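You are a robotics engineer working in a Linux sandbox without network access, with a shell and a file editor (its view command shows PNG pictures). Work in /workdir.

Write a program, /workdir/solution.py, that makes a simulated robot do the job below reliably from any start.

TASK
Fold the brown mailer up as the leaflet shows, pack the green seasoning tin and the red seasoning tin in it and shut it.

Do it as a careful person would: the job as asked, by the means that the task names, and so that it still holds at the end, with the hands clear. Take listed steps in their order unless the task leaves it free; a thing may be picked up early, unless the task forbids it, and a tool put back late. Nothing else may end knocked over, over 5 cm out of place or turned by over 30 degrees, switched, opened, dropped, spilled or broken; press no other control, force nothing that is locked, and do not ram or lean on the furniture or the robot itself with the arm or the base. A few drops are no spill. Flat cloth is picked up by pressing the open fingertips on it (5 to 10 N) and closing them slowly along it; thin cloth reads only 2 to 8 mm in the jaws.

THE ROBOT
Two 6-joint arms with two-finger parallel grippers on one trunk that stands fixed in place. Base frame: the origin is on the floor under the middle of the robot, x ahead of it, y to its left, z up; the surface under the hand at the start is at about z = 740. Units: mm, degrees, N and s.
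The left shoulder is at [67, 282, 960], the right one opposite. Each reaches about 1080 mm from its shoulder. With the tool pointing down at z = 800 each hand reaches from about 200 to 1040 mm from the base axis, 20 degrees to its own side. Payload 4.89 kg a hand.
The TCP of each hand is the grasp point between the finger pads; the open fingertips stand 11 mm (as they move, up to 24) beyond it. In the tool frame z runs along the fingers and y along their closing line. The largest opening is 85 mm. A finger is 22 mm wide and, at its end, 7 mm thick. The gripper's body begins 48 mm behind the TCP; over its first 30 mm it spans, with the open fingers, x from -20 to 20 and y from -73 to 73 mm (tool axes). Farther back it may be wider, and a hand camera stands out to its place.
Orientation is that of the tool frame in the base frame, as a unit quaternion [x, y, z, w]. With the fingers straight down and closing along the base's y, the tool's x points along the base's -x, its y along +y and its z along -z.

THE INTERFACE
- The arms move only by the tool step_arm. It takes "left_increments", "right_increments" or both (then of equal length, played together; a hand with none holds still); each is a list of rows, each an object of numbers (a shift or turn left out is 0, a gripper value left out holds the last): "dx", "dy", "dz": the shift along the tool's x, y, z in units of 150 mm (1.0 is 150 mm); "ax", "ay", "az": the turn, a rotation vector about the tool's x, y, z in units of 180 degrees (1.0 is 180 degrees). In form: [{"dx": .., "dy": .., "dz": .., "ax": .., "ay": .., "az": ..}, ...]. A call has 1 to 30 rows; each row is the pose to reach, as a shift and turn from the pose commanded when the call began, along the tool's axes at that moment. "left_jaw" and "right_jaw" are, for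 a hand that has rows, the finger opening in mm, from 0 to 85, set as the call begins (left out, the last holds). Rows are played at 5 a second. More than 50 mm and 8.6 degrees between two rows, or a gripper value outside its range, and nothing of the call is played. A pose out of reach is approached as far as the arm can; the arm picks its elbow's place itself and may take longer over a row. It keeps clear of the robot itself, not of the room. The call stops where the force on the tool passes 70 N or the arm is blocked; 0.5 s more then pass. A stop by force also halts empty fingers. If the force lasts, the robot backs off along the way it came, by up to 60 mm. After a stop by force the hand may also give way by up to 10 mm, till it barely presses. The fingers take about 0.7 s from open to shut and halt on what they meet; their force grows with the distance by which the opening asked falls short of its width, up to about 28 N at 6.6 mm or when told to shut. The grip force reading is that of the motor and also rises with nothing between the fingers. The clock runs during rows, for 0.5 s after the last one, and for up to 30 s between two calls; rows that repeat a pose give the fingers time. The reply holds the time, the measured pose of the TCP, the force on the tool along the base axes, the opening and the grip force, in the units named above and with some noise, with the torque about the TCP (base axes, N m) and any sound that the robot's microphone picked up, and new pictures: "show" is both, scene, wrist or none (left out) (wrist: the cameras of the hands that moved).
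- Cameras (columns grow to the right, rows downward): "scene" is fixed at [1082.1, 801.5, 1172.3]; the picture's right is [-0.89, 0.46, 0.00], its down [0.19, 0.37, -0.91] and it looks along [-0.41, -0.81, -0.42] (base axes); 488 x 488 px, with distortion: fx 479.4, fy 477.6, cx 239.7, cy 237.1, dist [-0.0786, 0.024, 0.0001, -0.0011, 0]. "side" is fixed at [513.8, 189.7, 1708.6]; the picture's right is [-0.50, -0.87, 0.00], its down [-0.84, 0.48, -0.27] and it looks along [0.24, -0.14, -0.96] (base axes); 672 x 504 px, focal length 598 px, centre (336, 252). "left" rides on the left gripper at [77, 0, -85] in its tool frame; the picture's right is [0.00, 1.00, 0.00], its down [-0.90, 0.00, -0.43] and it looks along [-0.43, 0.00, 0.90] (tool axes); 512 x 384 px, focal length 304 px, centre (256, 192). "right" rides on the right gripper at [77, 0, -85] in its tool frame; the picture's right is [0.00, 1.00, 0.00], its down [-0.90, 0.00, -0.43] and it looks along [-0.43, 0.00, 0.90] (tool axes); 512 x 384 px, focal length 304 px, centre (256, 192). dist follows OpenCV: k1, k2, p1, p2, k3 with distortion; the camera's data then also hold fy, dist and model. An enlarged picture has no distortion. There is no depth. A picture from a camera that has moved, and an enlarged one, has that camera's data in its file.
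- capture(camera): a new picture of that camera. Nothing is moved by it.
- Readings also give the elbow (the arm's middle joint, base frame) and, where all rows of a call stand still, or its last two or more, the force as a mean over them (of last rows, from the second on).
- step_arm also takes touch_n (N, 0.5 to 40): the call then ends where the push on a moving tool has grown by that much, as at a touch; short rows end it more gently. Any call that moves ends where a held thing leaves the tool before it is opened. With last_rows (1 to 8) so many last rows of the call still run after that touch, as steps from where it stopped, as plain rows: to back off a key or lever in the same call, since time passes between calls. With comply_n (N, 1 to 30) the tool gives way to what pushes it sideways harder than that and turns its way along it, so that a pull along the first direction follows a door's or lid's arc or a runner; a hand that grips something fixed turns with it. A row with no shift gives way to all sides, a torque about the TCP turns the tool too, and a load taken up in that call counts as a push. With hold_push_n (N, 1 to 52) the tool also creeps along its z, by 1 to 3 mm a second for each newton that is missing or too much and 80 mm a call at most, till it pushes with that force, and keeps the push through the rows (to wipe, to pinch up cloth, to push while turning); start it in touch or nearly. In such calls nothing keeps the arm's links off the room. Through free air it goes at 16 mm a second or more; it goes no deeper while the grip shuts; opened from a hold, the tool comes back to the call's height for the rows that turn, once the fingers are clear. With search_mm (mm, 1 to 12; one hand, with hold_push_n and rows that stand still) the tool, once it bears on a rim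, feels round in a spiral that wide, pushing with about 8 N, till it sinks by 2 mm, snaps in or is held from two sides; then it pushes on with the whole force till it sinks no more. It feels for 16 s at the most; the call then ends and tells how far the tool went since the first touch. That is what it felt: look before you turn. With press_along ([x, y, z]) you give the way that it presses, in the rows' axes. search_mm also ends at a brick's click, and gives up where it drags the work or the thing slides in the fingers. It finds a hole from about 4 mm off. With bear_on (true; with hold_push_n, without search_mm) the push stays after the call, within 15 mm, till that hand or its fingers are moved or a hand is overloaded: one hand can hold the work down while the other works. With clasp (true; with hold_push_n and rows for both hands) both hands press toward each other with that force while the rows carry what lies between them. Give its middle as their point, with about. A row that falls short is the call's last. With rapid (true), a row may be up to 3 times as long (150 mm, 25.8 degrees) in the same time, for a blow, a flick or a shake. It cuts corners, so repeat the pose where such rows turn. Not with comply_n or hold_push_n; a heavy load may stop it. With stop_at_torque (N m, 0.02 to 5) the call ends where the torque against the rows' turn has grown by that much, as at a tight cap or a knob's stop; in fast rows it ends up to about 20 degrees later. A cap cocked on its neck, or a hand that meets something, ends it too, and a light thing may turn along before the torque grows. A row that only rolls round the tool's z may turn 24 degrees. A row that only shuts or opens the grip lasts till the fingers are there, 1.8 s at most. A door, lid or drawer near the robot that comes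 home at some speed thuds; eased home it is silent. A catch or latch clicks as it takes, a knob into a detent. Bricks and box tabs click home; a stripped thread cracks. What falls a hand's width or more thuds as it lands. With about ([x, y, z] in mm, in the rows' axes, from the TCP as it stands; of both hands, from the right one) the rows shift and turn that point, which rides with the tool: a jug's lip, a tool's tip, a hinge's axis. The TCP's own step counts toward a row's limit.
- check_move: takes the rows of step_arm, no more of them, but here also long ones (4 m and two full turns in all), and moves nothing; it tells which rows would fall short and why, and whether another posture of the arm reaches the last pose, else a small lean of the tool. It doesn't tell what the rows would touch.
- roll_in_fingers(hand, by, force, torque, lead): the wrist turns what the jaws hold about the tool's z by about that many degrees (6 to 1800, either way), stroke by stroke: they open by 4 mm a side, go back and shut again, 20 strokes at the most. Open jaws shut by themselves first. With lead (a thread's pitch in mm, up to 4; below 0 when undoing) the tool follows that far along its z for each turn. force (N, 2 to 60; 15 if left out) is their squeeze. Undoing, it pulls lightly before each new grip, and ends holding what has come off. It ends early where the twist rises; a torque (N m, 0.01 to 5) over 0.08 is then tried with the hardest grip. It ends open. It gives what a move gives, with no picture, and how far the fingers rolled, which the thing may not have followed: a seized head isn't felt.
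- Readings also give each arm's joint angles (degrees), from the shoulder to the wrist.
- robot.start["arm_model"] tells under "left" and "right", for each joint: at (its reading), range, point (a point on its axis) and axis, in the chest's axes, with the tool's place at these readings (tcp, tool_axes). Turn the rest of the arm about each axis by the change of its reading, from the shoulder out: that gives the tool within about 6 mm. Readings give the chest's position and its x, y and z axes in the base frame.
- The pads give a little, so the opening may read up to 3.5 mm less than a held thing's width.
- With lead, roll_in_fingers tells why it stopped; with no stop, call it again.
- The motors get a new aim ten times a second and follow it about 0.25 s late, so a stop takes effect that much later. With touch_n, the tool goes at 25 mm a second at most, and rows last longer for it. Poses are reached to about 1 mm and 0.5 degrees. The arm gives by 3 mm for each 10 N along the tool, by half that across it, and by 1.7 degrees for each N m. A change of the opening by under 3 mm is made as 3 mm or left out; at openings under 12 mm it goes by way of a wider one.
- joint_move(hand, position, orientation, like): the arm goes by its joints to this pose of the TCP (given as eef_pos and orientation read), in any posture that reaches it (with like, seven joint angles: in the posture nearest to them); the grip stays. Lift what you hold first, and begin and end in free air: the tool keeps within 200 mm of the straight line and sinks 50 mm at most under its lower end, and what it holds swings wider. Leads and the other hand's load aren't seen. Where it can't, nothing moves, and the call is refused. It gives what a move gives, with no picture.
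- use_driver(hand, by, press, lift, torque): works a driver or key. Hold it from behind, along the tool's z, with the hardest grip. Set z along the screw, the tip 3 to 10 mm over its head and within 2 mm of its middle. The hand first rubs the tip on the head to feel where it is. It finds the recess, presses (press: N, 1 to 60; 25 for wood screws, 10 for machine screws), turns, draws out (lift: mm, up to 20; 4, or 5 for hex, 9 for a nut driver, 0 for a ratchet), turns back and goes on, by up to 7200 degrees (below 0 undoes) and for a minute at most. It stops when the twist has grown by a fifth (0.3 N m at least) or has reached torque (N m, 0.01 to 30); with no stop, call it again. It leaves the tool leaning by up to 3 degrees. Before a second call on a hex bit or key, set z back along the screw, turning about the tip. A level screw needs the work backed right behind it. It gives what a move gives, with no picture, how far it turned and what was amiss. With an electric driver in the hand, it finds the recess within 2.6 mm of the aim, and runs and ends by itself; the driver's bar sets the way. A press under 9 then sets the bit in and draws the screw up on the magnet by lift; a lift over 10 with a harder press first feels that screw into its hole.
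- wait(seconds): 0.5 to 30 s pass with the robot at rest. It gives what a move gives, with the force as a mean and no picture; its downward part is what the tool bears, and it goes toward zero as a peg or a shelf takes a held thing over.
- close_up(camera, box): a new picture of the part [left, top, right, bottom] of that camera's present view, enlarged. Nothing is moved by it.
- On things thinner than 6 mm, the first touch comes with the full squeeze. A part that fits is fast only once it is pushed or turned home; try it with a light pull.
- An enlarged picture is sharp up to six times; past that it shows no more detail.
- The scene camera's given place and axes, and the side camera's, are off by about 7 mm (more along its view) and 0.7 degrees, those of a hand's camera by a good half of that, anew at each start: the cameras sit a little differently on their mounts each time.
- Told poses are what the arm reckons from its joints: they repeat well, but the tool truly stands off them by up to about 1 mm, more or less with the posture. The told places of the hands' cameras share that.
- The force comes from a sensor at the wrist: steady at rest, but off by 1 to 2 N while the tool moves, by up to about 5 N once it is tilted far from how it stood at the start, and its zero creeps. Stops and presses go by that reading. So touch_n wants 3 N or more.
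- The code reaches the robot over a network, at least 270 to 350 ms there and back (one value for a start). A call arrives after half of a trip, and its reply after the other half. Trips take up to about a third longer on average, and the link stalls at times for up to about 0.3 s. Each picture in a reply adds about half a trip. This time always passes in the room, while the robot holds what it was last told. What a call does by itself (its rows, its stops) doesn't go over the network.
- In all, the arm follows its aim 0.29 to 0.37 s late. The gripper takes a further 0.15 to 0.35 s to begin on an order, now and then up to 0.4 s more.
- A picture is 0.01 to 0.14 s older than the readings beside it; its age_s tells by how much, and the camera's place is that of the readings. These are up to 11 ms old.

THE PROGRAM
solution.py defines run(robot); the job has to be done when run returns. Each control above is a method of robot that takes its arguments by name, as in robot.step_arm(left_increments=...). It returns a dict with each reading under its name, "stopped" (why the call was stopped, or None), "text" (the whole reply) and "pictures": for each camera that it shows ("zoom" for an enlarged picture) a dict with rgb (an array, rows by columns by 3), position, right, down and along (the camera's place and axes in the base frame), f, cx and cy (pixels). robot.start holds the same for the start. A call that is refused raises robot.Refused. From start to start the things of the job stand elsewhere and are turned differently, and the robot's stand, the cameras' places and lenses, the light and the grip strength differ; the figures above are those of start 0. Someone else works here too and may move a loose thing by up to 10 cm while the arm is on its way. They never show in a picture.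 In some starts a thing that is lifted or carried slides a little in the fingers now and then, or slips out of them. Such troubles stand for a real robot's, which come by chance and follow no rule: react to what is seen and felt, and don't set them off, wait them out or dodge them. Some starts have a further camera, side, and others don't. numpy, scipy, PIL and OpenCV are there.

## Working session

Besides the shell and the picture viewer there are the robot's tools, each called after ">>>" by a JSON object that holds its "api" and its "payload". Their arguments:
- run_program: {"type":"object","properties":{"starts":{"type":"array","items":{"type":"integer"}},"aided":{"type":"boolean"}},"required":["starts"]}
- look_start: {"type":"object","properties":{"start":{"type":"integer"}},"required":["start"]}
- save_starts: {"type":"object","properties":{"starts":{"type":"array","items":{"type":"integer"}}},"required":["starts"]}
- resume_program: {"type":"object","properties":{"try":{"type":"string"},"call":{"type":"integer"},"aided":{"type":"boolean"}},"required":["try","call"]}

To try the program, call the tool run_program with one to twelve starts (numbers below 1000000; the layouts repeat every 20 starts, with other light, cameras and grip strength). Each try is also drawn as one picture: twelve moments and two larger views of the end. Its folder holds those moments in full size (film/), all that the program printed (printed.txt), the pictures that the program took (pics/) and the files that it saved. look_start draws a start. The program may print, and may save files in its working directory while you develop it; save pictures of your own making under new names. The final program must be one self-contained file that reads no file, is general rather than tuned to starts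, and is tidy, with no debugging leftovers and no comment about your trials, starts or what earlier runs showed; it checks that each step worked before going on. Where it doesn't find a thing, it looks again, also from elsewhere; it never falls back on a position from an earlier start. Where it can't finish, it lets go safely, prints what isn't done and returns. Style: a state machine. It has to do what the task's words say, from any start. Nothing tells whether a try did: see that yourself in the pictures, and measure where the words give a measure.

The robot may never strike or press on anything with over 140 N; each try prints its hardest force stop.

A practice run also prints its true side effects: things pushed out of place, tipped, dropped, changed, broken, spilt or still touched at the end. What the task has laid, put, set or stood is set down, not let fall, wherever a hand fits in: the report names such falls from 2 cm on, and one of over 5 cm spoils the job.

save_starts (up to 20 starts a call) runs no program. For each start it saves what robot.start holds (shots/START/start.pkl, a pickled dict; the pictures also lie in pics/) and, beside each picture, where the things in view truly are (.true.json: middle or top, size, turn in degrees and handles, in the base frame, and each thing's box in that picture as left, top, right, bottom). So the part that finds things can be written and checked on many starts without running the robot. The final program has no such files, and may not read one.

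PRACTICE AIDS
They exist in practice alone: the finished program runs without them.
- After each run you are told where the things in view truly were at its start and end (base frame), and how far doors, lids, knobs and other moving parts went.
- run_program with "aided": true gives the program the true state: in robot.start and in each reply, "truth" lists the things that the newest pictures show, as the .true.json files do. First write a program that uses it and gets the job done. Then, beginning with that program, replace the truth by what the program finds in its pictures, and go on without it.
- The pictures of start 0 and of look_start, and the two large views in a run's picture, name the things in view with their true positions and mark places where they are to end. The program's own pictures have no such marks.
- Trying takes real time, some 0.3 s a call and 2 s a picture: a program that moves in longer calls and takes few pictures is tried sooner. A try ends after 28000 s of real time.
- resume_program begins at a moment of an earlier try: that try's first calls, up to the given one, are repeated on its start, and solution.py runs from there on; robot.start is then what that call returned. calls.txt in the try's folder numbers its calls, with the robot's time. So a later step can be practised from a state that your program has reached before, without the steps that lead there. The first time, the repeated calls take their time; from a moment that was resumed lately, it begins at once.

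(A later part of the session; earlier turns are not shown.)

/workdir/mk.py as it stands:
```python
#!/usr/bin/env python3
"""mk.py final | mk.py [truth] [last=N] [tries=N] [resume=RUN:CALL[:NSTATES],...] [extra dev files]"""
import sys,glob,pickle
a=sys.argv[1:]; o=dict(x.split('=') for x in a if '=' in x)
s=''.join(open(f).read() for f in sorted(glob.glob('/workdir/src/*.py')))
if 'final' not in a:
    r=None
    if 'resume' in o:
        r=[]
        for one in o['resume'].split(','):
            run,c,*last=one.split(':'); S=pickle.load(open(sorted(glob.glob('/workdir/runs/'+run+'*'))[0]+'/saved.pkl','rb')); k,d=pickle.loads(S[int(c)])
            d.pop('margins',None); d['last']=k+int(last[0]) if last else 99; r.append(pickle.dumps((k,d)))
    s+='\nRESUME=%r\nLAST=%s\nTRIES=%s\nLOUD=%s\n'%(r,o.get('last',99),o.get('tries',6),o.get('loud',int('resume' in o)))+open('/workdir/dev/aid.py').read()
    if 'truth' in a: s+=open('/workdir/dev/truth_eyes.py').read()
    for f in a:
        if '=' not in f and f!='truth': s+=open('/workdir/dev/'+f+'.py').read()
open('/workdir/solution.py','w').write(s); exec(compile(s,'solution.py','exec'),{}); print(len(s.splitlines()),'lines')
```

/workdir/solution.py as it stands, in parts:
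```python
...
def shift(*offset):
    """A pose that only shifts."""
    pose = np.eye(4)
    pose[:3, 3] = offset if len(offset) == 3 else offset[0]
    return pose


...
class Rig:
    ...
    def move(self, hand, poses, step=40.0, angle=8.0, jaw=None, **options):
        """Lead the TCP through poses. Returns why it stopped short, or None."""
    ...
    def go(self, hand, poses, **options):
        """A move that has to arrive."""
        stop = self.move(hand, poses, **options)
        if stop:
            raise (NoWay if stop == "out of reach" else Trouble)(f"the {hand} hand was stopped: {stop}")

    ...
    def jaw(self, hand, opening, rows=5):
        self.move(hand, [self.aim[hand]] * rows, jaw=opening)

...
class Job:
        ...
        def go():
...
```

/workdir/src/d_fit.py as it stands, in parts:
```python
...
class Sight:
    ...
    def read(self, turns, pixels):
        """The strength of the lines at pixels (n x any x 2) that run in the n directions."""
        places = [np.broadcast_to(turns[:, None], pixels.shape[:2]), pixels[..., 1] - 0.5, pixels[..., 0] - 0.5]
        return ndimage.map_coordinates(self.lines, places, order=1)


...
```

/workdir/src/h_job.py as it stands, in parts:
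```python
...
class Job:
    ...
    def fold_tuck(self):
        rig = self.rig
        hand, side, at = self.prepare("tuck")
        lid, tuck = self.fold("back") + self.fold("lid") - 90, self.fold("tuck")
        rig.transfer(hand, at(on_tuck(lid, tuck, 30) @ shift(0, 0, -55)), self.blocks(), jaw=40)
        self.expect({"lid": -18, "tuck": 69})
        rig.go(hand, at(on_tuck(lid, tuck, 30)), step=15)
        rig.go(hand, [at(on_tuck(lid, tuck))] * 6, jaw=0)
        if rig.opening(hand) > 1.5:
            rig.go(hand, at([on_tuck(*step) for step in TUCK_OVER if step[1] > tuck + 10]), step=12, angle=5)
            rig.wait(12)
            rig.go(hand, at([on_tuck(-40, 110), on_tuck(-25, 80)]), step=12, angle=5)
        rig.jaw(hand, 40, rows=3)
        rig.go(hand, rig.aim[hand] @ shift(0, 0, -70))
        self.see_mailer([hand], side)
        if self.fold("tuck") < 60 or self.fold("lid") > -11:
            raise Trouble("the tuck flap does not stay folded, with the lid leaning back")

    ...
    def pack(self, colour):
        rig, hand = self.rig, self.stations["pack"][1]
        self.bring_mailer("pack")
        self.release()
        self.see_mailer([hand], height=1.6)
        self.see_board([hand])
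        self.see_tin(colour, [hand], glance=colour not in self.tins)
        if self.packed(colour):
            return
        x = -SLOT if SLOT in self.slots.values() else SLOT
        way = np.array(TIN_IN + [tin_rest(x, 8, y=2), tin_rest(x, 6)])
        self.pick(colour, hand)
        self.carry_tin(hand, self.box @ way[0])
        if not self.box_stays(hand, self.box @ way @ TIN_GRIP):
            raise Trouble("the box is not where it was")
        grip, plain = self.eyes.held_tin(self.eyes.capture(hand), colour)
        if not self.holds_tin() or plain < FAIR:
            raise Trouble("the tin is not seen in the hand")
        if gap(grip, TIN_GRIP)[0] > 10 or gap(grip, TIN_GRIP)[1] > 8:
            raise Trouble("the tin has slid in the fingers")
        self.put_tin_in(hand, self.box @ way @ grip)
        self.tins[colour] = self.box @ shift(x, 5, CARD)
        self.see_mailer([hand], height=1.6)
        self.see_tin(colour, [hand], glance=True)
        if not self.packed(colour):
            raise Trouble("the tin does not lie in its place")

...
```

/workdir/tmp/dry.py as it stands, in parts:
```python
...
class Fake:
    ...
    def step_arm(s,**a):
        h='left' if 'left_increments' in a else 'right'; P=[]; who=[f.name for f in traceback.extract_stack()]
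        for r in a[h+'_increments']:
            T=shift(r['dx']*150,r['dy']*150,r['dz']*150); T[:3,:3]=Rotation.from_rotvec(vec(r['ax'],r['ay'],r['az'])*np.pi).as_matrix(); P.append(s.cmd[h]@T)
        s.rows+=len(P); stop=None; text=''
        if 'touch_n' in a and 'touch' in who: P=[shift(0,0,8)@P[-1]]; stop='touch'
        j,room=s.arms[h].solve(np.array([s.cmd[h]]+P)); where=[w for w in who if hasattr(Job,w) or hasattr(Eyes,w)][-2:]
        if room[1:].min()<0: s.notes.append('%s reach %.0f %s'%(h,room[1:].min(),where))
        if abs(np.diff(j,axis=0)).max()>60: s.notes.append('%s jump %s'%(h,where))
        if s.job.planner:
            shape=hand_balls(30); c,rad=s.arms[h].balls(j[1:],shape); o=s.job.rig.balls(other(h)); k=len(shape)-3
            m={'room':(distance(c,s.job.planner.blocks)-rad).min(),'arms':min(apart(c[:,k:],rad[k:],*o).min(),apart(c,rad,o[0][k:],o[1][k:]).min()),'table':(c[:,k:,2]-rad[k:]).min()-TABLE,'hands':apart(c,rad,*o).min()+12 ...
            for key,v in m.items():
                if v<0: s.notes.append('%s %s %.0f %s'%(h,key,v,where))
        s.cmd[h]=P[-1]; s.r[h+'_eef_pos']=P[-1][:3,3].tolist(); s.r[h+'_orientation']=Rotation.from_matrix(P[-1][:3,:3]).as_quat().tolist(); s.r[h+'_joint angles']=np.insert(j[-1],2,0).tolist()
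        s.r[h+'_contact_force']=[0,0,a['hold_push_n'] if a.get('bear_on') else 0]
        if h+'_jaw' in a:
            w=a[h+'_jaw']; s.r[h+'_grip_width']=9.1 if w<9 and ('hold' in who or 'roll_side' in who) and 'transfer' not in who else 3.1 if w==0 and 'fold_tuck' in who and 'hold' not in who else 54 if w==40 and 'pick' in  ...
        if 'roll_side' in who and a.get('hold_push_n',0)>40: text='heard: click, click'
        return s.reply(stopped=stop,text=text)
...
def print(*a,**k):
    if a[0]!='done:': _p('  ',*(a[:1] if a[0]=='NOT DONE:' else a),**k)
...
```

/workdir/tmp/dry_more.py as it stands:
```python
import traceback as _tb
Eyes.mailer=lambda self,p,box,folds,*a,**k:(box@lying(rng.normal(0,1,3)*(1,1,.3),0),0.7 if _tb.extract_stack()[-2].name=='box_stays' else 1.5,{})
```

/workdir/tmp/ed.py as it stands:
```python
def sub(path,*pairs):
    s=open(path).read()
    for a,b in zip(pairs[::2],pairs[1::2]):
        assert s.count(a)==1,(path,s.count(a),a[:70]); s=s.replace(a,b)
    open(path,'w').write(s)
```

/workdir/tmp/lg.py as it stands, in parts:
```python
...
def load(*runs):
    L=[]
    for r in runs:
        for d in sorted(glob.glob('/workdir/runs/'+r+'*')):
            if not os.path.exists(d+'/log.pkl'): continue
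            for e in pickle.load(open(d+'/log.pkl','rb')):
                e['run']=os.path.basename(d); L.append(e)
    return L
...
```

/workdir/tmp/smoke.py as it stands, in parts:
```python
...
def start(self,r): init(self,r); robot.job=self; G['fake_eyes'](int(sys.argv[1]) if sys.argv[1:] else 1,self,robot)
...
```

```bash
cd /workdir && python3 - <<'E'
exec(open('tmp/ed.py').read())
sub('src/h_job.py','''        rig, hand = self.rig, self.stations["pack"][1]
''','''        hand = self.stations["pack"][1]
''')
E
cat src/f_plan.py
```

```text
# ---------------------------------------------------------------- where to work

def outline_of(folds, names=PANELS):
    """Points along the edges of the named panels."""
    points, poses = [], panel_poses(folds)
    for name in names:
        corners = np.c_[PANELS[name][3], np.zeros(len(PANELS[name][3]))]
        for a, b in zip(corners, np.roll(corners, 1, 0)):
            points += list(place(poses[name], np.linspace(a, b, int(np.linalg.norm(b - a) / 35) + 1, endpoint=False)))
    return np.array(points)[np.unique(np.round(np.array(points) / 14), axis=0, return_index=True)[1]]


BOARD_OUTLINE = np.array([(x, y, 5) for x in np.linspace(-60, 60, 5) for y in np.linspace(-95, 95, 7)])
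BOARD_GRIPS = np.array([[shift(0, y, BOARD[2]) @ turn(Z, yaw) @ TIN_GRIP for yaw in (90, -90)] for y in (-50, 50)])


def board_block(spot):
    return block(lying(spot), (*-BOARD[:2] / 2, 0), (*BOARD[:2] / 2, BOARD[2] + TIN[2]))


class Stage:
    """What a step needs: a hold, unbroken ways for the working hand, and the table under some points.

    `moving` is how costly it is to move the mailer just before this stage; with None it stays where it is.
    """

    def __init__(self, hold, ways, folds, moving, on_table=()):
        self.hold_name, self.hold, self.ways, self.moving = hold, HOLDS.get(hold), ways, moving
        self.work = np.concatenate(ways)
        self.held = np.array([self.hold.pose, self.hold.entry]) if hold else np.zeros((0, 4, 4))
        points = [(x, y) for x in (-93, 93) for y in (-54, 54)] + list(on_table)
        if hold:
            points.append(place(self.hold.pose, 20 * Z)[:2])
        self.on_table = np.c_[points, np.zeros(len(points))]
        shape = hand_balls(30)
        hands = place(np.concatenate([self.work, self.held]), shape[:, :3]).reshape(-1, 3)
        self.outline = outline_of(folds)
        radii = np.r_[np.resize(shape[:, 3], len(hands)), np.zeros(len(self.outline))]
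        balls = np.c_[np.vstack([hands, self.outline]), radii]
        self.low = balls[balls[:, 2] - balls[:, 3] < 60]


def make_stages():
    walls = {"front": 90, "back": 90, "tuck": 20}
    half = {**walls, **{name: 90 for name in BOXED if name[1] == -1}}
    boxed = {**BOXED, "tuck": 20}
    stroke = {name: [edge.at(0, 7, 6), edge.at(edge.angle)] for name, edge in EDGES.items()}
    ears, wing = [ear_way(1), ear_way(-1)], [wing_way(0)]
    roll = [SIDE_UP[0], SIDE_UP[-1]] + [ROLL[k][0] for k in (0, 3, 5, 7)] + [SQUEEZE @ shift(0, 0, -90)]
    side = [stroke["side"], roll]
    tuck = [on_tuck(0, 20) @ shift(0, 0, -50)] + [on_tuck(*step) for step in TUCK_OVER[1::2]]
    lid = [on_lid(*LID_DOWN[0]) @ shift(0, 0, -40), on_lid(*LID_DOWN[-1]), on_lid(*TUCK_IN[-2]), on_lid(*LID_HOME[-1])]
    tins = np.array([TIN_IN[0], tin_rest(SLOT), tin_rest(-SLOT)]) @ TIN_GRIP
    return {
        "crease front": Stage("floor", [stroke["front"]], {}, None, [(-35, -125)]),
        "crease tuck": Stage("lid", [stroke["tuck"]], {}, 2.0, [(-20, 286)]),
        "back": Stage("flap", [[UNDER_LID[1], UNDER_LID[4], LID_OVER[2], LID_OVER[7], LID_OVER[-1]],
                               [on_wall(1, 58, 45), on_wall(1, 110), on_wall(1, 156)]], {}, 2.0),
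        "front": Stage("flap", [[UNDER_FRONT[1], UNDER_FRONT[-1], on_wall(-1, 72), on_wall(-1, 156),
                                 shift(60 * Z) @ on_wall(-1, 72, 12)]], walls, 2.5),
        "first ears": Stage("inside", ears, walls, 2.5),
        "first side": Stage("inside", side, walls, 3.0, [(232, 0)]),
        "second ears": Stage("low wall", ears, half, 0.8),
        "second side": Stage("low wall", side, half, 0.8, [(232, 0)]),
        "second wing": Stage("low wall", wing, boxed, 0.8),
        "first wing": Stage("high wall", wing, boxed, 0.8),
        "tuck": Stage("high wall", [tuck], boxed, 1.0),
        "pack": Stage(None, [tins], boxed, 1.2),
        "shut": Stage("edge", [lid], boxed, None),
    }


STAGES = make_stages()


def travel(a, b):
    """The effort of sliding the mailer from each of the spots a to each of the spots b."""
    far = np.linalg.norm(a[:, None, :2] - b[None, :, :2], axis=2)
    turned = abs(wrap(a[:, None, 2] - b[None, :, 2]))
    return np.where(far + turned < 1, 0, 1 + far / 400 + turned / 60)


def circling(leg):
    """Card under two fingers only turns while it slides, so a leg that mostly turns goes in small loops."""
    length = np.linalg.norm(np.diff(leg[:, :2], axis=0), axis=1).sum()
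    loops = int((abs(leg[-1, 2] - leg[0, 2]) / 0.25 - length) / 90 + 0.8)
    if loops < 1:
        return leg
    parts = np.linspace(0, 1, 10 * loops + len(leg))
    spots = np.column_stack([np.interp(parts, np.linspace(0, 1, len(leg)), column) for column in leg.T])
    return spots + 14 * np.column_stack([sin(360 * loops * parts), cos(360 * loops * parts) - 1, 0 * parts])


class Planner:
    """Chooses where the board waits, and for each stage where the mailer lies and which hand works on which side."""

    def __init__(self, rig, table, leaflet):
        self.arms, self.table, self.blocks = rig.arms, table, room_blocks(table, leaflet)
        self.resting = {hand: rig.balls_at(hand, rig.resting[hand]) for hand in HANDS}
        self.random = np.random.default_rng(1)
        grid = np.mgrid[250:1000:25, -800:800:25].reshape(2, -1).T.astype(float)
        self.grid = grid[inland(table, np.c_[grid, np.full(len(grid), TABLE)]) > 55]
        far = np.max([np.linalg.norm(self.grid - arm.base[:2], axis=1) for arm in rig.arms.values()], axis=0)
        self.spots = np.array([(x, y, yaw) for x, y in self.grid[far < 950] for yaw in range(-180, 180, 15)])
        self.margins = {}

    def reach(self, hand, poses, blocks, opening=30.0):
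        """The room that one arm has at poses (any shape x 4 x 4), with its joints and balls."""
        shape = hand_balls(opening)
        joints, room = self.arms[hand].solve(poses)
        centres, radii = self.arms[hand].balls(joints, shape)
        links = slice(len(shape), None)
        room = np.min([room, (distance(centres, blocks) - radii).min(1),
                       (centres[:, links, 2] - radii[links]).min(1) - TABLE,
                       (distance(centres[:, :len(shape)], [TRUNK]) - shape[:, 3]).min(1),
                       apart(centres, radii, *self.resting[other(hand)])], axis=0)
        size = poses.shape[:-2]
        return room.reshape(size), joints.reshape(size + (6,)), centres.reshape(size + (-1, 3)), radii

    def margin(self, stage, hand, side, spots):
        """The least room (about mm) that a stage has with the mailer at each spot."""
        if len(spots) > 200:
            return np.concatenate([self.margin(stage, hand, side, half) for half in np.array_split(spots, 2)])
        boxes = lying(spots)
        margin = inland(self.table, place(boxes, stage.on_table * (side, 1, 1))).min(1) + 5
        for arm, pose in [(hand, pose) for pose in stage.work] + [(other(hand), pose) for pose in stage.held]:
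            left = margin > 0
            margin[left] = np.minimum(margin[left], self.arms[arm].solve(boxes[left] @ sided(pose, side))[1])
        left = margin > 0
        if not left.any():
            return margin
        boxes = boxes[left]
        room, joints, centres, radii = self.reach(hand, boxes[:, None] @ sided(stage.work, side), self.blocks)
        jumps = abs(np.diff(joints[..., 5], axis=1)) > 180
        jumps[:, np.cumsum([len(way) for way in stage.ways])[:-1] - 1] = False
        limits = [margin[left], room.min(1), np.where(jumps.any(1), -99, 99),
                  distance(place(boxes, stage.outline * (side, 1, 1)), self.blocks).min(1)]
        if stage.hold:
            room, _, holder, _ = self.reach(other(hand), boxes[:, None] @ sided(stage.held, side), self.blocks)
            fingers, rest = slice(0, -len(Arm.LINK_BALLS) - 2), slice(-len(Arm.LINK_BALLS) - 2, None)
            limits += [room.min(1), apart(centres[:, :, rest], radii[rest], holder[:, :1], radii).min(1),
                       apart(centres[:, :, fingers], radii[fingers], holder[:, :1, rest], radii[rest]).min(1)]
        margin[left] = np.min(limits, axis=0)
        return margin

    def off_board(self, stage, side, spots, board):
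        """How far a stage keeps from the board."""
        if len(spots) > 200:
            return np.concatenate([self.off_board(stage, side, half, board) for half in np.array_split(spots, 2)])
        points = place(lying(spots), stage.low[:, :3] * (side, 1, 1))
        return (distance(points, [board_block(board)]) - stage.low[:, 3]).min(1) - 10

    def off_tins(self, hand, spots, board):
        """The room that a hand has to take the tins off the board, with the open box at each spot."""
        room, _, centres, radii = self.reach(hand, lying(board) @ BOARD_GRIPS, self.blocks, 76)
        local = place(inverse(lying(spots)), centres.reshape(-1, 3))
        free = distance(local, [block(np.eye(4), (-95, -56, 0), (95, 92, 185))]).reshape(-1, *centres.shape[:3])
        return np.minimum((free - radii).min(3) - 10, room).max(2).min(1)

    def slide(self, outline, start, goal, blocks, margins=(22, 16, 10, 4)):
        """Spots, close together, that lead a thing over the table from start to goal; None if there is no way."""
        goal = vec(*goal[:2], start[2] + wrap(goal[2] - start[2]))

        def room(spots):
            poses = lying(spots)
            points = place(poses, outline)
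            return np.min([distance(points, blocks).min(-1), points[..., 0].min(-1) - 100,
                           inland(self.table, poses[..., :3, 3]) - 45], axis=0)

        given, parts = room(np.array([start, goal])), np.linspace(0, 1, 13)[1:, None]
        for margin in margins:
            ways = np.tile(np.linspace(start, goal, 4), (900, 1, 1))
            amounts = self.random.uniform(0, 1, (899, 1, 1)) * (190, 190, 0.4 * abs(goal[2] - start[2]) + 20)
            ways[1:, 1:3] += self.random.normal(0, 1, (899, 2, 3)) * amounts
            ways = ways[np.argsort(np.linalg.norm(np.diff(ways, axis=1) * (1, 1, 3), axis=2).sum(1))]
            for batch in np.array_split(ways, 30):
                dense = (batch[:, :-1, None] * (1 - parts) + batch[:, 1:, None] * parts).reshape(len(batch), -1, 3)
                off = np.linalg.norm((dense[:, :, None] - (start, goal)) * (1, 1, 3), axis=3)
                good = (room(dense) >= np.minimum(margin, (given - 1 + 0.04 * off).min(2))).all(1)
                if good.any():
                    return np.vstack([start, dense[good.argmax()]])
        return None

    def parkings(self, board):
        """Places for the board, far from the two arms' common ground, each with a hand that reaches the tins there."""
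        spots = np.c_[self.grid, np.full(len(self.grid), board[2])]
        points = place(lying(spots), BOARD_OUTLINE)
        free = (inland(self.table, points).min(1) > 8) & (distance(points, self.blocks).min(1) > 25)
        spots, found = spots[free], []
        for hand in HANDS:
            grips = np.concatenate([BOARD_GRIPS, [[BOARD_PRESS, HALF_TURN @ BOARD_PRESS]]])
            room = self.reach(hand, lying(spots)[:, None, None] @ grips, self.blocks, 76)[0].max(2).min(1)
            left = spots[room > 25]
            while len(left):
                found.append((left[np.linalg.norm(left[:, :2] - board[:2], axis=1).argmax()], hand))
                left = left[np.linalg.norm(left[:, :2] - found[-1][0][:2], axis=1) > 110]
        return [(spot, hand) for spot, hand in found if 150 < np.linalg.norm(spot[:2] - board[:2]) < 700]

    def sequence(self, margins, start, first):
        """The cheapest choice of a spot, a hand and a side for each stage, if this side is rolled first."""
        spots, cost, trail = self.spots, 1.5 * travel(start[None], self.spots)[0], []
        for name, margin in margins.items():
            sides = [first] if name.startswith("first") else [-first] if name.startswith("second") else SIDES
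            roles = [(hand, side) for hand, side in margin if side in sides]
            choices = np.array([margin[role] for role in roles], float)
            best, before = choices.max(0), np.arange(len(spots))
            if STAGES[name].moving:
                cheap, good = np.argsort(cost)[:80], np.flatnonzero(best > 3)
                total = cost[cheap, None] + STAGES[name].moving * travel(spots[cheap], spots[good])
                better = total.min(0) < cost[good]
                before[good[better]], cost[good[better]] = cheap[total.argmin(0)][better], total.min(0)[better]
            room = np.clip(best, 1, 40)
            cost = cost + np.where(best > 3, 3 * (1 - room / 40) ** 2 + 20 / room, np.inf)
            trail.append((name, roles, choices, before))
        stations, index = {}, cost.argmin()
        for name, roles, choices, before in reversed(trail):
            stations[name] = (spots[index], *roles[choices[:, index].argmax()], choices[:, index].max())
            index = before[index]
        return cost.min(), stations

    def beside(self, margins, parking, packer):
        """What is left of the stages' margins with the board at a parking spot, from where one hand packs."""
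        left, close = {name: {} for name in STAGES}, np.linalg.norm(self.spots[:, :2] - parking[:2], axis=1) < 480
        for name, hand, side in itertools.product(STAGES, HANDS, SIDES):
            if name != "pack" or hand == packer:
                margin = left[name][hand, side] = margins[name][hand, side].astype(np.float16)
                near = close & (margin > 3)
                margin[near] = np.minimum(margin[near], self.off_board(STAGES[name], side, self.spots[near], parking))
                if name == "pack":
                    margin[near] = np.minimum(margin[near], self.off_tins(hand, self.spots[near], parking))
        return left

    def rule_out(self, margin, spot, within):
        off = self.spots - spot
        margin[(np.linalg.norm(off[:, :2], axis=1) < 60) & (abs(wrap(off[:, 2])) < within)] = 0

    def plan(self, blank, board):
        """Returns the board's parking spot and, for each stage, (spot, working hand, side, margin).

        The box is to end clear of the board's way home, and is best packed where the tins come in over the table.
        """
        def passes(outline, start, goal, blocks):
            return self.slide(outline, start, goal, self.blocks + blocks, [26]) is not None

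        def propose(parking, margins, first):
            cost, stations = self.sequence(margins, blank, first)
            if np.isfinite(cost):
                plans.append((cost + np.linalg.norm(parking[:2] - board[:2]) / 500, parking, stations, margins))

        boxes, plans = lying(self.spots), []
        limits = {"shut": distance(place(boxes, outline_of(SHUT)), [board_block(board)]).min(1) - 5,
                  "pack": np.maximum(inland(self.table, place(boxes, [(-90, -165, 0), (90, -165, 0)])).min(1), 12)}
        margins = {name: {role: np.minimum(self.margin(stage, *role, self.spots), limits.get(name, np.inf))
                          for role in itertools.product(HANDS, SIDES)} for name, stage in STAGES.items()}
        for parking, packer in self.parkings(board):
            if passes(BOARD_OUTLINE, board, parking, panel_blocks(lying(blank), {})):
                left = self.beside(margins, parking, packer)
                for first in SIDES:
                    propose(parking, left, first)
        while plans:
            plans.sort(key=lambda entry: entry[0])
            _, parking, stations, self.margins = plans.pop(0)
            end = stations["shut"][0]
            if not passes(BOARD_OUTLINE, parking, board, [block(lying(end), (-95, -56, 0), (95, 56, 68))]):
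                for margin in self.margins["shut"].values():
                    self.rule_out(margin, end, 50)
                propose(parking, self.margins, stations["first side"][2])
            elif passes(outline_of({}), blank, stations["crease front"][0], [board_block(parking)]):
                return parking, stations
        raise Trouble("there is no place on the table where both hands can work on the mailer")

    def replan(self, stations, failed, here):
        """New stations for a stage that the arms did not manage at its station, and for the stages after it."""
        spot, hand, side, _ = stations[failed]
        self.rule_out(self.margins[failed][hand, side], spot, 20)
        names = list(STAGES)[list(STAGES).index(failed):]
        cost, new = self.sequence({name: self.margins[name] for name in names}, here, stations["first side"][2])
        return new if np.isfinite(cost) else {}
```

```bash
cd /workdir && ./mk.py >/dev/null && sed -e "s|if room\[1:\].min()<0: s.notes.append('%s reach %.0f %s'%(h,room\[1:\].min(),where))|if room[1:].min()<0: s.notes.append('%s reach %.0f %s line %s j %s'%(h,room[1:].min(),where,[f.line for f in traceback.extract_stack() if f.name=='fold_tuck'],j[room.argmin()].round()))|" tmp/dry.py > tmp/dry6.py && OMP_NUM_THREADS=1 python3 tmp/dry6.py 6; python3 - <<'E'
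import pickle
s=pickle.load(open('/workdir/shots/6/start.pkl','rb')); print(s['arm_model']['right']['range'])
E
```

```text
6 32s calls 502 m23 spots 4 ["right reach -9 ['run', 'fold_tuck'] line [''] j [  42.   75.    0.   16.   93. -108.]"]
[[-170.0, 170.0], [-95.0, 112.0], [0.0, 0.0], [2.0, 164.0], [-66.0, 273.0], [-170.0, 170.0], [-175.0, 175.0]]
```

```bash
cd /workdir && python3 - <<'E'
exec(open('tmp/ed.py').read())
sub('src/h_job.py','''        rig.jaw(hand, 40, rows=3)
        rig.go(hand, rig.aim[hand] @ shift(0, 0, -70))
''','''        rig.jaw(hand, 40, rows=3)
        rig.move(hand, rig.aim[hand] @ shift(0, 0, -70))
''')
E
sed -i "s|\[f.line for f in traceback.extract_stack() if f.name=='fold_tuck'\]|[f.lineno for f in traceback.extract_stack() if f.name=='fold_tuck']|" tmp/dry6.py; ./mk.py; OMP_NUM_THREADS=1 python3 tmp/dry6.py 6 | tee /tmp/o; sed -n "$(grep -o 'line \[[0-9]*' /tmp/o | grep -o '[0-9]*$')p" solution.py; rm tmp/dry_more.py; OMP_NUM_THREADS=1 python3 tmp/smoke.py | tail -5; cat tmp/smoke.py | head -30
```

```text
2452 lines
6 31s calls 502 m23 spots 4 ["right reach -9 ['run', 'fold_tuck'] line [2179] j [  42.   75.    0.   16.   93. -108.]"]
        rig.move(hand, rig.aim[hand] @ shift(0, 0, -70))
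    140 mailer2 q1.50  prior off 21 fr=79(14) i+=0()
    428 held_tin q2.31 [-0.   8.  -3.9  0.1 -0.3 -0.1]
  park [ 825.  125. -120.] (400,250,-45)r-54 l-49 l-22 l-54 (575,150,-60)l-32 l-34 (575,150,-90)r+42 (550,275,-90)r+35 r+45 l-52 l-51 (450,125,-90)l+22 r+24
  #7 27s 430,621,-56 
  #16 27s 430 0
"""Runs the built solution.py offline: real measuring on logged pictures, then a dry run of the whole job."""
import os,sys,pickle,glob
os.makedirs('/tmp/smoke',exist_ok=True); os.chdir('/tmp/smoke')
G={'__name__':'smoke'}; exec(compile(open('/workdir/solution.py').read(),'solution.py','exec'),G); globals().update({k:v for k,v in G.items() if k not in('print','__name__')})
class R: start=pickle.load(open('/workdir/shots/0/start.pkl','rb'))
eyes=Eyes(Rig(R)); L=pickle.load(open('/workdir/runs/065_start9/log.pkl','rb')); dev='absorb' in G
def pic(e):
    p=Picture(e['hand'],dict(e['pic'],rgb=cv2.imdecode(e['pic']['rgb'],1)),e['pose'],e['balls']); p.balance(e['grey']); p.entry=dict(e)
    if dev: absorb(e)
    return p
pick=lambda what,k:[e for e in L if e['what']==what][k]
e=pick('mailer',20); out=[eyes.mailer([pic(e),pic(e)],e['box']@shift(20,0,0),e['folds'],[{'front':90,('inner',1):3},{'front':0}],set(),0)[1]]
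e=pick('board',0); out+=[eyes.board(pic(e),lying(e['spot']),1)[1]]
e=pick('tin',0); out+=[eyes.tin(pic(e),'green',e['tin'],0)[1],eyes.held_tin(pic(pick('held',0)),'green')[1]]
eyes.calibrate([pic(e) for e in L if e.get('calib')],[e for e in L if e.get('calib')][-1]['true_box']); print('plain',np.round(out,2))
text=open('/workdir/tmp/dry.py').read(); exec(text[text.index('import time'):text.index('SEED=int')].replace('Eyes.layout=layout','Eyes.layout=layout'),G); G['SEED']=0
robot=G['Fake'](int(sys.argv[1]) if sys.argv[1:] else 1); init=Job.__init__
def start(self,r): init(self,r); robot.job=self; G['fake_eyes'](int(sys.argv[1]) if sys.argv[1:] else 1,self,robot)
Job.__init__=start
if dev: G['LOG'].clear()
G['run'](robot); print('calls',robot.calls,robot.notes[:4]); dev and print(open('notes.txt').read()[:300],open('notes.txt').read().count('error'))
```

```bash
cd /workdir && ./mk.py final && OMP_NUM_THREADS=1 python3 tmp/smoke.py | tail -4; cp -r src tmp/src_089
```

```text
2346 lines
plain [1.5  1.76 1.82 2.31]
Traceback (most recent call last):
  File "/workdir/tmp/smoke.py", line 16, in <module>
    text=open('/workdir/tmp/dry.py').read(); exec(text[text.index('import time'):text.index('SEED=int')].replace('Eyes.layout=layout','Eyes.layout=layout'),G); G['SEED']=0
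                                             ~~~~^^^^^^^^^^^^^^^^^^^^^^^^^^^^^^^^^^^^^^^^^^^^^^^^^^^^^^^^^^^^^^^^^^^^^^^^^^^^^^^^^^^^^^^^^^^^^^^^^^^^^^^^^^^^^
  File "<string>", line 2, in <module>
NameError: name 'pickle' is not defined. Did you forget to import 'pickle'?
```

```bash
cd /workdir && sed -i "s|^text=open('/workdir/tmp/dry.py')|G.update(pickle=pickle,os=os); text=open('/workdir/tmp/dry.py')|" tmp/smoke.py && OMP_NUM_THREADS=1 python3 tmp/smoke.py | tail -5; grep -n "pickle\|open(\|truth" solution.py | head
```

```text
done: pack the green tin
done: pack the red tin
done: shut the lid
done: put the board back
calls 485 []
```

>>> {"api": "run_program", "payload": {"starts": [100,104,106,107,108,116,117,119,103,111,114,105], "aided": false}}

```text
start 100: the program ran to its end; ended at 2401 s after 779 calls; force stops 0; side effects: none; picture: runs/089_start100/film.png
truly, at the start (base frame, mm): brown mailer middle [785.0, 201.0, 741.0], turned -154.0 degrees; seasoning tin middle [675.0, -125.0, 756.0], turned 93.0 degrees; brown mailer inside top [786.0, 197.0, 743.0], turned -154.0 degrees; seasoning tin middle [576.0, -129.0, 756.0], turned 93.0 degrees; prep board middle [625.0, -127.0, 743.0], turned 93.0 degrees; brown mailer right front ear middle [646.0, 227.0, 741.0], turned to -0.0 degrees (shut 90.0, open 0.0); brown mailer front wall middle [747.0, 277.0, 741.0], turned to 0.0 degrees (shut 90.0, open 0.0); brown mailer right outer wall middle [672.0, 146.0, 741.0], turned to -0.0 degrees (shut 90.0, open 0.0); brown mailer right wall top middle [641.0, 131.0, 741.0], turned to 0.0 degrees (shut 90.0, open 0.0); brown mailer right inner wall middle [610.0, 116.0, 741.0], turned to 0.0 degrees (shut 90.0, open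 0.0); mailer leaflet middle [988.0, -164.0, 873.0], turned -129.0 degrees; brown mailer left front ear middle [850.0, 326.0, 741.0], turned to -0.0 degrees (shut 90.0, open 0.0); brown mailer right back ear middle [719.0, 75.0, 741.0], turned to 0.0 degrees (shut 90.0, open 0.0); brown mailer right lid wing middle [764.0, 2.0, 741.0], turned to 0.0 degrees (shut 90.0, open 0.0); brown mailer back wall middle [822.0, 124.0, 741.0], turned to -0.0 degrees (shut 90.0, open 0.0); brown mailer left outer wall middle [897.0, 255.0, 741.0], turned to -0.0 degrees (shut 90.0, open 0.0)
truly, at the end (base frame, mm): brown mailer middle [727.0, 101.0, 741.0], turned -74.0 degrees; seasoning tin middle [740.0, 73.0, 752.0], turned -164.0 degrees; brown mailer inside top [731.0, 102.0, 743.0], turned -74.0 degrees; seasoning tin middle [720.0, 139.0, 752.0], turned -164.0 degrees
truly, parts that move: brown mailer right front ear turns from 90 (shut) to 0 (open) degrees: -0 at the start, -32.6 to 151.5 on the way, 89.5 at the end; brown mailer front wall turns from 90 (shut) to 0 (open) degrees: 0 at the start, 0 to 149.6 on the way, 89.3 at the end; brown mailer right outer wall turns from 90 (shut) to 0 (open) degrees: -0 at the start, -1.1 to 90.4 on the way, 89.6 at the end; brown mailer right wall top turns from 90 (shut) to 0 (open) degrees: 0 at the start, 0 to 85.4 on the way, 80.5 at the end; brown mailer right inner wall turns from 90 (shut) to 0 (open) degrees: 0 at the start, 0 to 123.8 on the way, 98.7 at the end; brown mailer left front ear turns from 90 (shut) to 0 (open) degrees: -0 at the start, -32.6 to 157.4 on the way, 89.5 at the end; brown mailer right back ear turns from 90 (shut) to 0 (open) degrees: 0 at the start, -27.8 to 152.4 on the way, 89.5 at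 the end; brown mailer right lid wing turns from 90 (shut) to 0 (open) degrees: 0 at the start, 0 to 162.7 on the way, 95.5 at the end
done: survey the table
done: move the board aside
done: calibrate the cameras on the blank
done: crease the front wall
done: crease the tuck flap
done: fold the back wall up
done: fold the front wall up
done: fold the first back ear in
done: fold the first front ear in
done: stand the walls upright
done: crease the first side
trouble (roll the first side over): the side wall is not locked
trouble (roll the first side over): the side wall is not locked
trouble (roll the first side over): the side wall is not locked
trouble (roll the first side over): the side wall is not locked
done: roll the first side over
done: fold the second back ear in
done: fold the second front ear in
done: crease the second side
done: roll the second side over
done: fold one wing in
done: fold the other wing in
done: fold the tuck flap
trouble (pack the green tin): the right hand was stopped: stopped in row 18 (right hand): the held thing left the tool; the commanded pose is now the measured one
done: pack the green tin
trouble (pack the red tin): the right hand was stopped: stopped in row 23 (right hand): the held thing left the tool; the commanded pose is now the measured one
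done: pack the red tin
done: shut the lid
done: put the board back

start 104: the program ran to its end; ended at 1954 s after 626 calls; force stops 0; side effects: none; picture: runs/089_start104/film.png
truly, at the start (base frame, mm): brown mailer middle [801.0, 151.0, 741.0], turned -141.0 degrees; seasoning tin middle [644.0, -126.0, 756.0], turned 115.0 degrees; brown mailer inside top [804.0, 148.0, 743.0], turned -141.0 degrees; seasoning tin middle [553.0, -168.0, 756.0], turned 115.0 degrees; prep board middle [599.0, -147.0, 743.0], turned 115.0 degrees; brown mailer right front ear middle [660.0, 146.0, 741.0], turned to -0.0 degrees (shut 90.0, open 0.0); brown mailer front wall middle [748.0, 218.0, 741.0], turned to 0.0 degrees (shut 90.0, open 0.0); brown mailer right outer wall middle [704.0, 73.0, 741.0], turned to -0.0 degrees (shut 90.0, open 0.0); brown mailer right wall top middle [677.0, 51.0, 741.0], turned to 0.0 degrees (shut 90.0, open 0.0); brown mailer left front ear middle [838.0, 288.0, 741.0], turned to -0.0 degrees (shut 90.0, open 0.0); brown mailer right inner wall middle [650.0, 30.0, 741.0], turned to 0.0 degrees (shut 90.0, open 0.0); brown mailer right back ear middle [765.0, 14.0, 741.0], turned to 0.0 degrees (shut 90.0, open 0.0); brown mailer right lid wing middle [825.0, -47.0, 741.0], turned to 0.0 degrees (shut 90.0, open 0.0); brown mailer left outer wall middle [899.0, 229.0, 741.0], turned to -0.0 degrees (shut 90.0, open 0.0); brown mailer back wall middle [855.0, 84.0, 741.0], turned to -0.0 degrees (shut 90.0, open 0.0)
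truly, at the end (base frame, mm): brown mailer middle [748.0, 52.0, 741.0], turned -136.0 degrees; seasoning tin middle [724.0, 23.0, 752.0], turned 134.0 degrees; brown mailer inside top [751.0, 49.0, 743.0], turned -136.0 degrees; seasoning tin middle [778.0, 75.0, 752.0], turned 134.0 degrees
truly, parts that move: brown mailer right front ear turns from 90 (shut) to 0 (open) degrees: -0 at the start, -36.5 to 154.1 on the way, 89.5 at the end; brown mailer front wall turns from 90 (shut) to 0 (open) degrees: 0 at the start, 0 to 150.5 on the way, 89.3 at the end; brown mailer right outer wall turns from 90 (shut) to 0 (open) degrees: -0 at the start, -0 to 90.4 on the way, 89.6 at the end; brown mailer right wall top turns from 90 (shut) to 0 (open) degrees: 0 at the start, 0 to 99.4 on the way, 91.7 at the end; brown mailer left front ear turns from 90 (shut) to 0 (open) degrees: -0 at the start, -36.5 to 158.8 on the way, 90 at the end; brown mailer right inner wall turns from 90 (shut) to 0 (open) degrees: 0 at the start, 0 to 108.9 on the way, 87.7 at the end; brown mailer right back ear turns from 90 (shut) to 0 (open) degrees: 0 at the start, -31.1 to 153.3 on the way, 89.5 at the end; brown mailer right lid wing turns from 90 (shut) to 0 (open) degrees: 0 at the start, 0 to 168.4 on the way, 99.7 at the end
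done: survey the table
done: move the board aside
done: calibrate the cameras on the blank
done: crease the front wall
done: crease the tuck flap
done: fold the back wall up
done: fold the front wall up
done: fold the first back ear in
done: fold the first front ear in
done: stand the walls upright
done: crease the first side
done: roll the first side over
done: fold the second back ear in
done: fold the second front ear in
done: crease the second side
done: roll the second side over
done: fold one wing in
done: fold the other wing in
done: fold the tuck flap
trouble (pack the green tin): the right hand was stopped: stopped in row 26 (right hand): the held thing left the tool; the commanded pose is now the measured one
done: pack the green tin
trouble (pack the red tin): the right hand was stopped: stopped in row 12 (right hand): the held thing left the tool; the commanded pose is now the measured one
done: pack the red tin
done: shut the lid
done: put the board back

start 106: the program ran to its end; ended at 2047 s after 621 calls; force stops 0; side effects: none; picture: runs/089_start106/film.png
truly, at the start (base frame, mm): brown mailer middle [388.0, 637.0, 741.0], turned -77.0 degrees; seasoning tin middle [518.0, 251.0, 756.0], turned 1.0 degrees; brown mailer inside top [392.0, 638.0, 743.0], turned -77.0 degrees; seasoning tin middle [516.0, 351.0, 756.0], turned 1.0 degrees; brown mailer left inner wall middle [344.0, 826.0, 741.0], turned to 0.0 degrees (shut 90.0, open 0.0); brown mailer left wall top middle [352.0, 792.0, 741.0], turned to 0.0 degrees (shut 90.0, open 0.0); brown mailer left front ear middle [281.0, 728.0, 741.0], turned to -0.0 degrees (shut 90.0, open 0.0); brown mailer left outer wall middle [360.0, 758.0, 741.0], turned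 to -0.0 degrees (shut 90.0, open 0.0); prep board middle [517.0, 301.0, 743.0], turned 1.0 degrees; brown mailer left back ear middle [444.0, 767.0, 741.0], turned to 0.0 degrees (shut 90.0, open 0.0); brown mailer front wall middle [305.0, 617.0, 741.0], turned to 0.0 degrees (shut 90.0, open 0.0); brown mailer left lid wing middle [530.0, 778.0, 741.0], turned to 0.0 degrees (shut 90.0, open 0.0); brown mailer back wall middle [472.0, 656.0, 741.0], turned to -0.0 degrees (shut 90.0, open 0.0)
truly, at the end (base frame, mm): brown mailer middle [398.0, 122.0, 741.0], turned 164.0 degrees; seasoning tin middle [360.0, 127.0, 752.0], turned -106.0 degrees; brown mailer inside top [397.0, 118.0, 743.0], turned 164.0 degrees; seasoning tin middle [432.0, 107.0, 752.0], turned -106.0 degrees
truly, parts that move: brown mailer left inner wall turns from 90 (shut) to 0 (open) degrees: 0 at the start, 0 to 109.6 on the way, 86.9 at the end; brown mailer left wall top turns from 90 (shut) to 0 (open) degrees: 0 at the start, 0 to 99 on the way, 92.5 at the end; brown mailer left front ear turns from 90 (shut) to 0 (open) degrees: -0 at the start, -35.8 to 158.2 on the way, 90 at the end; brown mailer left outer wall turns from 90 (shut) to 0 (open) degrees: -0 at the start, -0 to 90.5 on the way, 89.6 at the end; brown mailer left back ear turns from 90 (shut) to 0 (open) degrees: 0 at the start, -27.8 to 162.5 on the way, 90 at the end; brown mailer front wall turns from 90 (shut) to 0 (open) degrees: 0 at the start, 0 to 150.3 on the way, 89.4 at the end; brown mailer left lid wing turns from 90 (shut) to 0 (open) degrees: 0 at the start, -1.2 to 171.3 on the way, 100.3 at the end; brown mailer back wall turns from 90 (shut) to 0 (open) degrees: -0 at the start, -0 to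 148.2 on the way, 90.9 at the end
done: survey the table
done: move the board aside
done: calibrate the cameras on the blank
done: crease the front wall
done: crease the tuck flap
done: fold the back wall up
done: fold the front wall up
done: fold the first back ear in
done: fold the first front ear in
done: stand the walls upright
done: crease the first side
done: roll the first side over
done: fold the second back ear in
done: fold the second front ear in
done: crease the second side
done: roll the second side over
done: fold one wing in
done: fold the other wing in
done: fold the tuck flap
done: pack the green tin
done: pack the red tin
done: shut the lid
done: put the board back

start 107: the program ran to its end; ended at 1958 s after 607 calls; force stops 0; side effects: none; picture: runs/089_start107/film.png
truly, at the start (base frame, mm): brown mailer middle [451.0, 598.0, 741.0], turned -100.0 degrees; seasoning tin middle [454.0, 136.0, 756.0], turned -10.0 degrees; brown mailer inside top [455.0, 598.0, 743.0], turned -100.0 degrees; seasoning tin middle [471.0, 235.0, 756.0], turned -10.0 degrees; brown mailer left front ear middle [388.0, 725.0, 741.0], turned to -0.0 degrees (shut 90.0, open 0.0); prep board middle [463.0, 185.0, 743.0], turned -10.0 degrees; brown mailer left wall top middle [479.0, 756.0, 741.0], turned to 0.0 degrees (shut 90.0, open 0.0); brown mailer left outer wall middle [473.0, 721.0, 741.0], turned to -0.0 degrees (shut 90.0, open 0.0); brown mailer left inner wall middle [485.0, 790.0, 741.0], turned to 0.0 degrees (shut 90.0, open 0.0); brown mailer front wall middle [367.0, 613.0, 741.0], turned to 0.0 degrees (shut 90.0, open 0.0); brown mailer left back ear middle [554.0, 696.0, 741.0], turned to 0.0 degrees (shut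 90.0, open 0.0); brown mailer right front ear middle [349.0, 501.0, 741.0], turned to -0.0 degrees (shut 90.0, open 0.0); brown mailer back wall middle [535.0, 583.0, 741.0], turned to -0.0 degrees (shut 90.0, open 0.0)
truly, at the end (base frame, mm): brown mailer middle [621.0, 279.0, 741.0], turned -90.0 degrees; seasoning tin middle [625.0, 241.0, 752.0], turned 0.0 degrees; brown mailer inside top [625.0, 279.0, 743.0], turned -90.0 degrees; seasoning tin middle [625.0, 315.0, 752.0], turned 0.0 degrees
truly, parts that move: brown mailer left front ear turns from 90 (shut) to 0 (open) degrees: -0 at the start, -30.9 to 152.8 on the way, 89.5 at the end; brown mailer left wall top turns from 90 (shut) to 0 (open) degrees: 0 at the start, 0 to 99.4 on the way, 92.6 at the end; brown mailer left outer wall turns from 90 (shut) to 0 (open) degrees: -0 at the start, -0.1 to 90.4 on the way, 89.6 at the end; brown mailer left inner wall turns from 90 (shut) to 0 (open) degrees: 0 at the start, 0 to 106.5 on the way, 86.8 at the end; brown mailer front wall turns from 90 (shut) to 0 (open) degrees: 0 at the start, 0 to 149.2 on the way, 89.3 at the end; brown mailer left back ear turns from 90 (shut) to 0 (open) degrees: 0 at the start, -32.9 to 153.6 on the way, 89.5 at the end; brown mailer right front ear turns from 90 (shut) to 0 (open) degrees: -0 at the start, -30.9 to 163 on the way, 90 at the end; brown mailer back wall turns from 90 (shut) to 0 (open) degrees: -0 at the start, -0 to 149.4 on the way, 91.1 at the end
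done: survey the table
done: move the board aside
done: calibrate the cameras on the blank
done: crease the front wall
done: crease the tuck flap
done: fold the back wall up
done: fold the front wall up
done: fold the first back ear in
done: fold the first front ear in
done: stand the walls upright
done: crease the first side
done: roll the first side over
done: fold the second back ear in
done: fold the second front ear in
done: crease the second side
done: roll the second side over
done: fold one wing in
done: fold the other wing in
done: fold the tuck flap
done: pack the green tin
done: pack the red tin
done: shut the lid
done: put the board back

start 108: the program ran to its end; ended at 1723 s after 557 calls; force stops 0; side effects: none; picture: runs/089_start108/film.png
truly, at the start (base frame, mm): brown mailer middle [781.0, 228.0, 741.0], turned -159.0 degrees; seasoning tin middle [590.0, -76.0, 756.0], turned -92.0 degrees; brown mailer inside top [782.0, 224.0, 743.0], turned -159.0 degrees; seasoning tin middle [690.0, -79.0, 756.0], turned -92.0 degrees; brown mailer front wall middle [751.0, 308.0, 741.0], turned to 0.0 degrees (shut 90.0, open 0.0); brown mailer right front ear middle [645.0, 267.0, 741.0], turned to -0.0 degrees (shut 90.0, open 0.0); brown mailer left front ear middle [858.0, 347.0, 741.0], turned to -0.0 degrees (shut 90.0, open 0.0); brown mailer right outer wall middle [664.0, 184.0, 741.0], turned to -0.0 degrees (shut 90.0, open 0.0); brown mailer left outer wall middle [898.0, 272.0, 741.0], turned to -0.0 degrees (shut 90.0, open 0.0); brown mailer right wall top middle [631.0, 172.0, 741.0], turned to 0.0 degrees (shut 90.0, open 0.0); prep board middle [640.0, -77.0, 743.0], turned -92.0 degrees; brown mailer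 right inner wall middle [599.0, 160.0, 741.0], turned to 0.0 degrees (shut 90.0, open 0.0); brown mailer left wall top middle [930.0, 284.0, 741.0], turned to 0.0 degrees (shut 90.0, open 0.0); brown mailer back wall middle [811.0, 148.0, 741.0], turned to -0.0 degrees (shut 90.0, open 0.0); brown mailer right back ear middle [704.0, 109.0, 741.0], turned to 0.0 degrees (shut 90.0, open 0.0); brown mailer left inner wall middle [962.0, 297.0, 741.0], turned to 0.0 degrees (shut 90.0, open 0.0)
truly, at the end (base frame, mm): brown mailer middle [748.0, 122.0, 741.0], turned -60.0 degrees; seasoning tin middle [772.0, 91.0, 752.0], turned 29.0 degrees; brown mailer inside top [751.0, 124.0, 743.0], turned -60.0 degrees; seasoning tin middle [734.0, 156.0, 752.0], turned 30.0 degrees
truly, parts that move: brown mailer front wall turns from 90 (shut) to 0 (open) degrees: 0 at the start, 0 to 148.9 on the way, 89.3 at the end; brown mailer right front ear turns from 90 (shut) to 0 (open) degrees: -0 at the start, -29.5 to 161.6 on the way, 90 at the end; brown mailer left front ear turns from 90 (shut) to 0 (open) degrees: -0 at the start, -29.5 to 149.3 on the way, 89.5 at the end; brown mailer right outer wall turns from 90 (shut) to 0 (open) degrees: -0 at the start, -0 to 90.6 on the way, 89.6 at the end; brown mailer left outer wall turns from 90 (shut) to 0 (open) degrees: -0 at the start, -0.5 to 90.5 on the way, 89.6 at the end; brown mailer right wall top turns from 90 (shut) to 0 (open) degrees: 0 at the start, 0 to 98.1 on the way, 93.2 at the end; brown mailer right inner wall turns from 90 (shut) to 0 (open) degrees: 0 at the start, 0 to 107.2 on the way, 86.1 at the end; brown mailer left wall top turns from 90 (shut) to 0 (open) degrees: 0 at the start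, 0 to 94.9 on the way, 91.3 at the end
done: survey the table
done: move the board aside
done: calibrate the cameras on the blank
done: crease the front wall
done: crease the tuck flap
done: fold the back wall up
done: fold the front wall up
done: fold the first back ear in
done: fold the first front ear in
done: stand the walls upright
done: crease the first side
done: roll the first side over
done: fold the second back ear in
done: fold the second front ear in
done: crease the second side
done: roll the second side over
done: fold one wing in
done: fold the other wing in
done: fold the tuck flap
done: pack the green tin
done: pack the red tin
done: shut the lid
done: put the board back

start 116: the program ran to its end; ended at 1970 s after 616 calls; force stops 0; side effects: none; picture: runs/089_start116/film.png
truly, at the start (base frame, mm): brown mailer middle [420.0, 658.0, 741.0], turned -84.0 degrees; seasoning tin middle [465.0, 324.0, 756.0], turned -136.0 degrees; brown mailer inside top [424.0, 658.0, 743.0], turned -84.0 degrees; seasoning tin middle [534.0, 252.0, 756.0], turned -136.0 degrees; brown mailer left inner wall middle [401.0, 851.0, 741.0], turned to 0.0 degrees (shut 90.0, open 0.0); brown mailer left wall top middle [404.0, 817.0, 741.0], turned to 0.0 degrees (shut 90.0, open 0.0); brown mailer left outer wall middle [408.0, 782.0, 741.0], turned to -0.0 degrees (shut 90.0, open 0.0); brown mailer left front ear middle [325.0, 763.0, 741.0], turned to -0.0 degrees (shut 90.0, open 0.0); brown mailer left back ear middle [493.0, 779.0, 741.0], turned to 0.0 degrees (shut 90.0, open 0.0); brown mailer front wall middle [335.0, 650.0, 741.0], turned to 0.0 degrees (shut 90.0, open 0.0); brown mailer left lid wing middle [578.0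, 779.0, 741.0], turned to 0.0 degrees (shut 90.0, open 0.0); brown mailer back wall middle [505.0, 666.0, 741.0], turned to -0.0 degrees (shut 90.0, open 0.0); prep board middle [499.0, 288.0, 743.0], turned -136.0 degrees; brown mailer lid middle [589.0, 675.0, 741.0], turned to -0.0 degrees (shut 90.0, open 0.0); brown mailer right front ear middle [347.0, 537.0, 741.0], turned to -0.0 degrees (shut 90.0, open 0.0)
truly, at the end (base frame, mm): brown mailer middle [526.0, 74.0, 741.0], turned -150.0 degrees; seasoning tin middle [494.0, 54.0, 752.0], turned -60.0 degrees; brown mailer inside top [528.0, 70.0, 743.0], turned -150.0 degrees; seasoning tin middle [559.0, 90.0, 752.0], turned 120.0 degrees
truly, parts that move: brown mailer left inner wall turns from 90 (shut) to 0 (open) degrees: 0 at the start, -0.3 to 109.2 on the way, 85.7 at the end; brown mailer left wall top turns from 90 (shut) to 0 (open) degrees: 0 at the start, -0.4 to 98.5 on the way, 93.6 at the end; brown mailer left outer wall turns from 90 (shut) to 0 (open) degrees: -0 at the start, -0 to 90.5 on the way, 89.6 at the end; brown mailer left front ear turns from 90 (shut) to 0 (open) degrees: -0 at the start, -39.8 to 158.1 on the way, 89.5 at the end; brown mailer left back ear turns from 90 (shut) to 0 (open) degrees: 0 at the start, -27.8 to 166.9 on the way, 89.5 at the end; brown mailer front wall turns from 90 (shut) to 0 (open) degrees: 0 at the start, 0 to 151.3 on the way, 89.3 at the end; brown mailer left lid wing turns from 90 (shut) to 0 (open) degrees: 0 at the start, -0.9 to 172 on the way, 101.3 at the end; brown mailer back wall turns from 90 (shut) to 0 (open) degrees: -0 at the start, -0 to 148.2 on the way, 91 at the end
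done: survey the table
done: move the board aside
done: calibrate the cameras on the blank
done: crease the front wall
done: crease the tuck flap
done: fold the back wall up
done: fold the front wall up
done: fold the first back ear in
done: fold the first front ear in
done: stand the walls upright
done: crease the first side
done: roll the first side over
done: fold the second back ear in
done: fold the second front ear in
trouble (crease the second side): the edge still lies on the table
done: crease the second side
done: roll the second side over
done: fold one wing in
done: fold the other wing in
done: fold the tuck flap
done: pack the green tin
done: pack the red tin
done: shut the lid
done: put the board back

start 117: the program ran to its end; ended at 2054 s after 659 calls; force stops 0; side effects: none; picture: runs/089_start117/film.png
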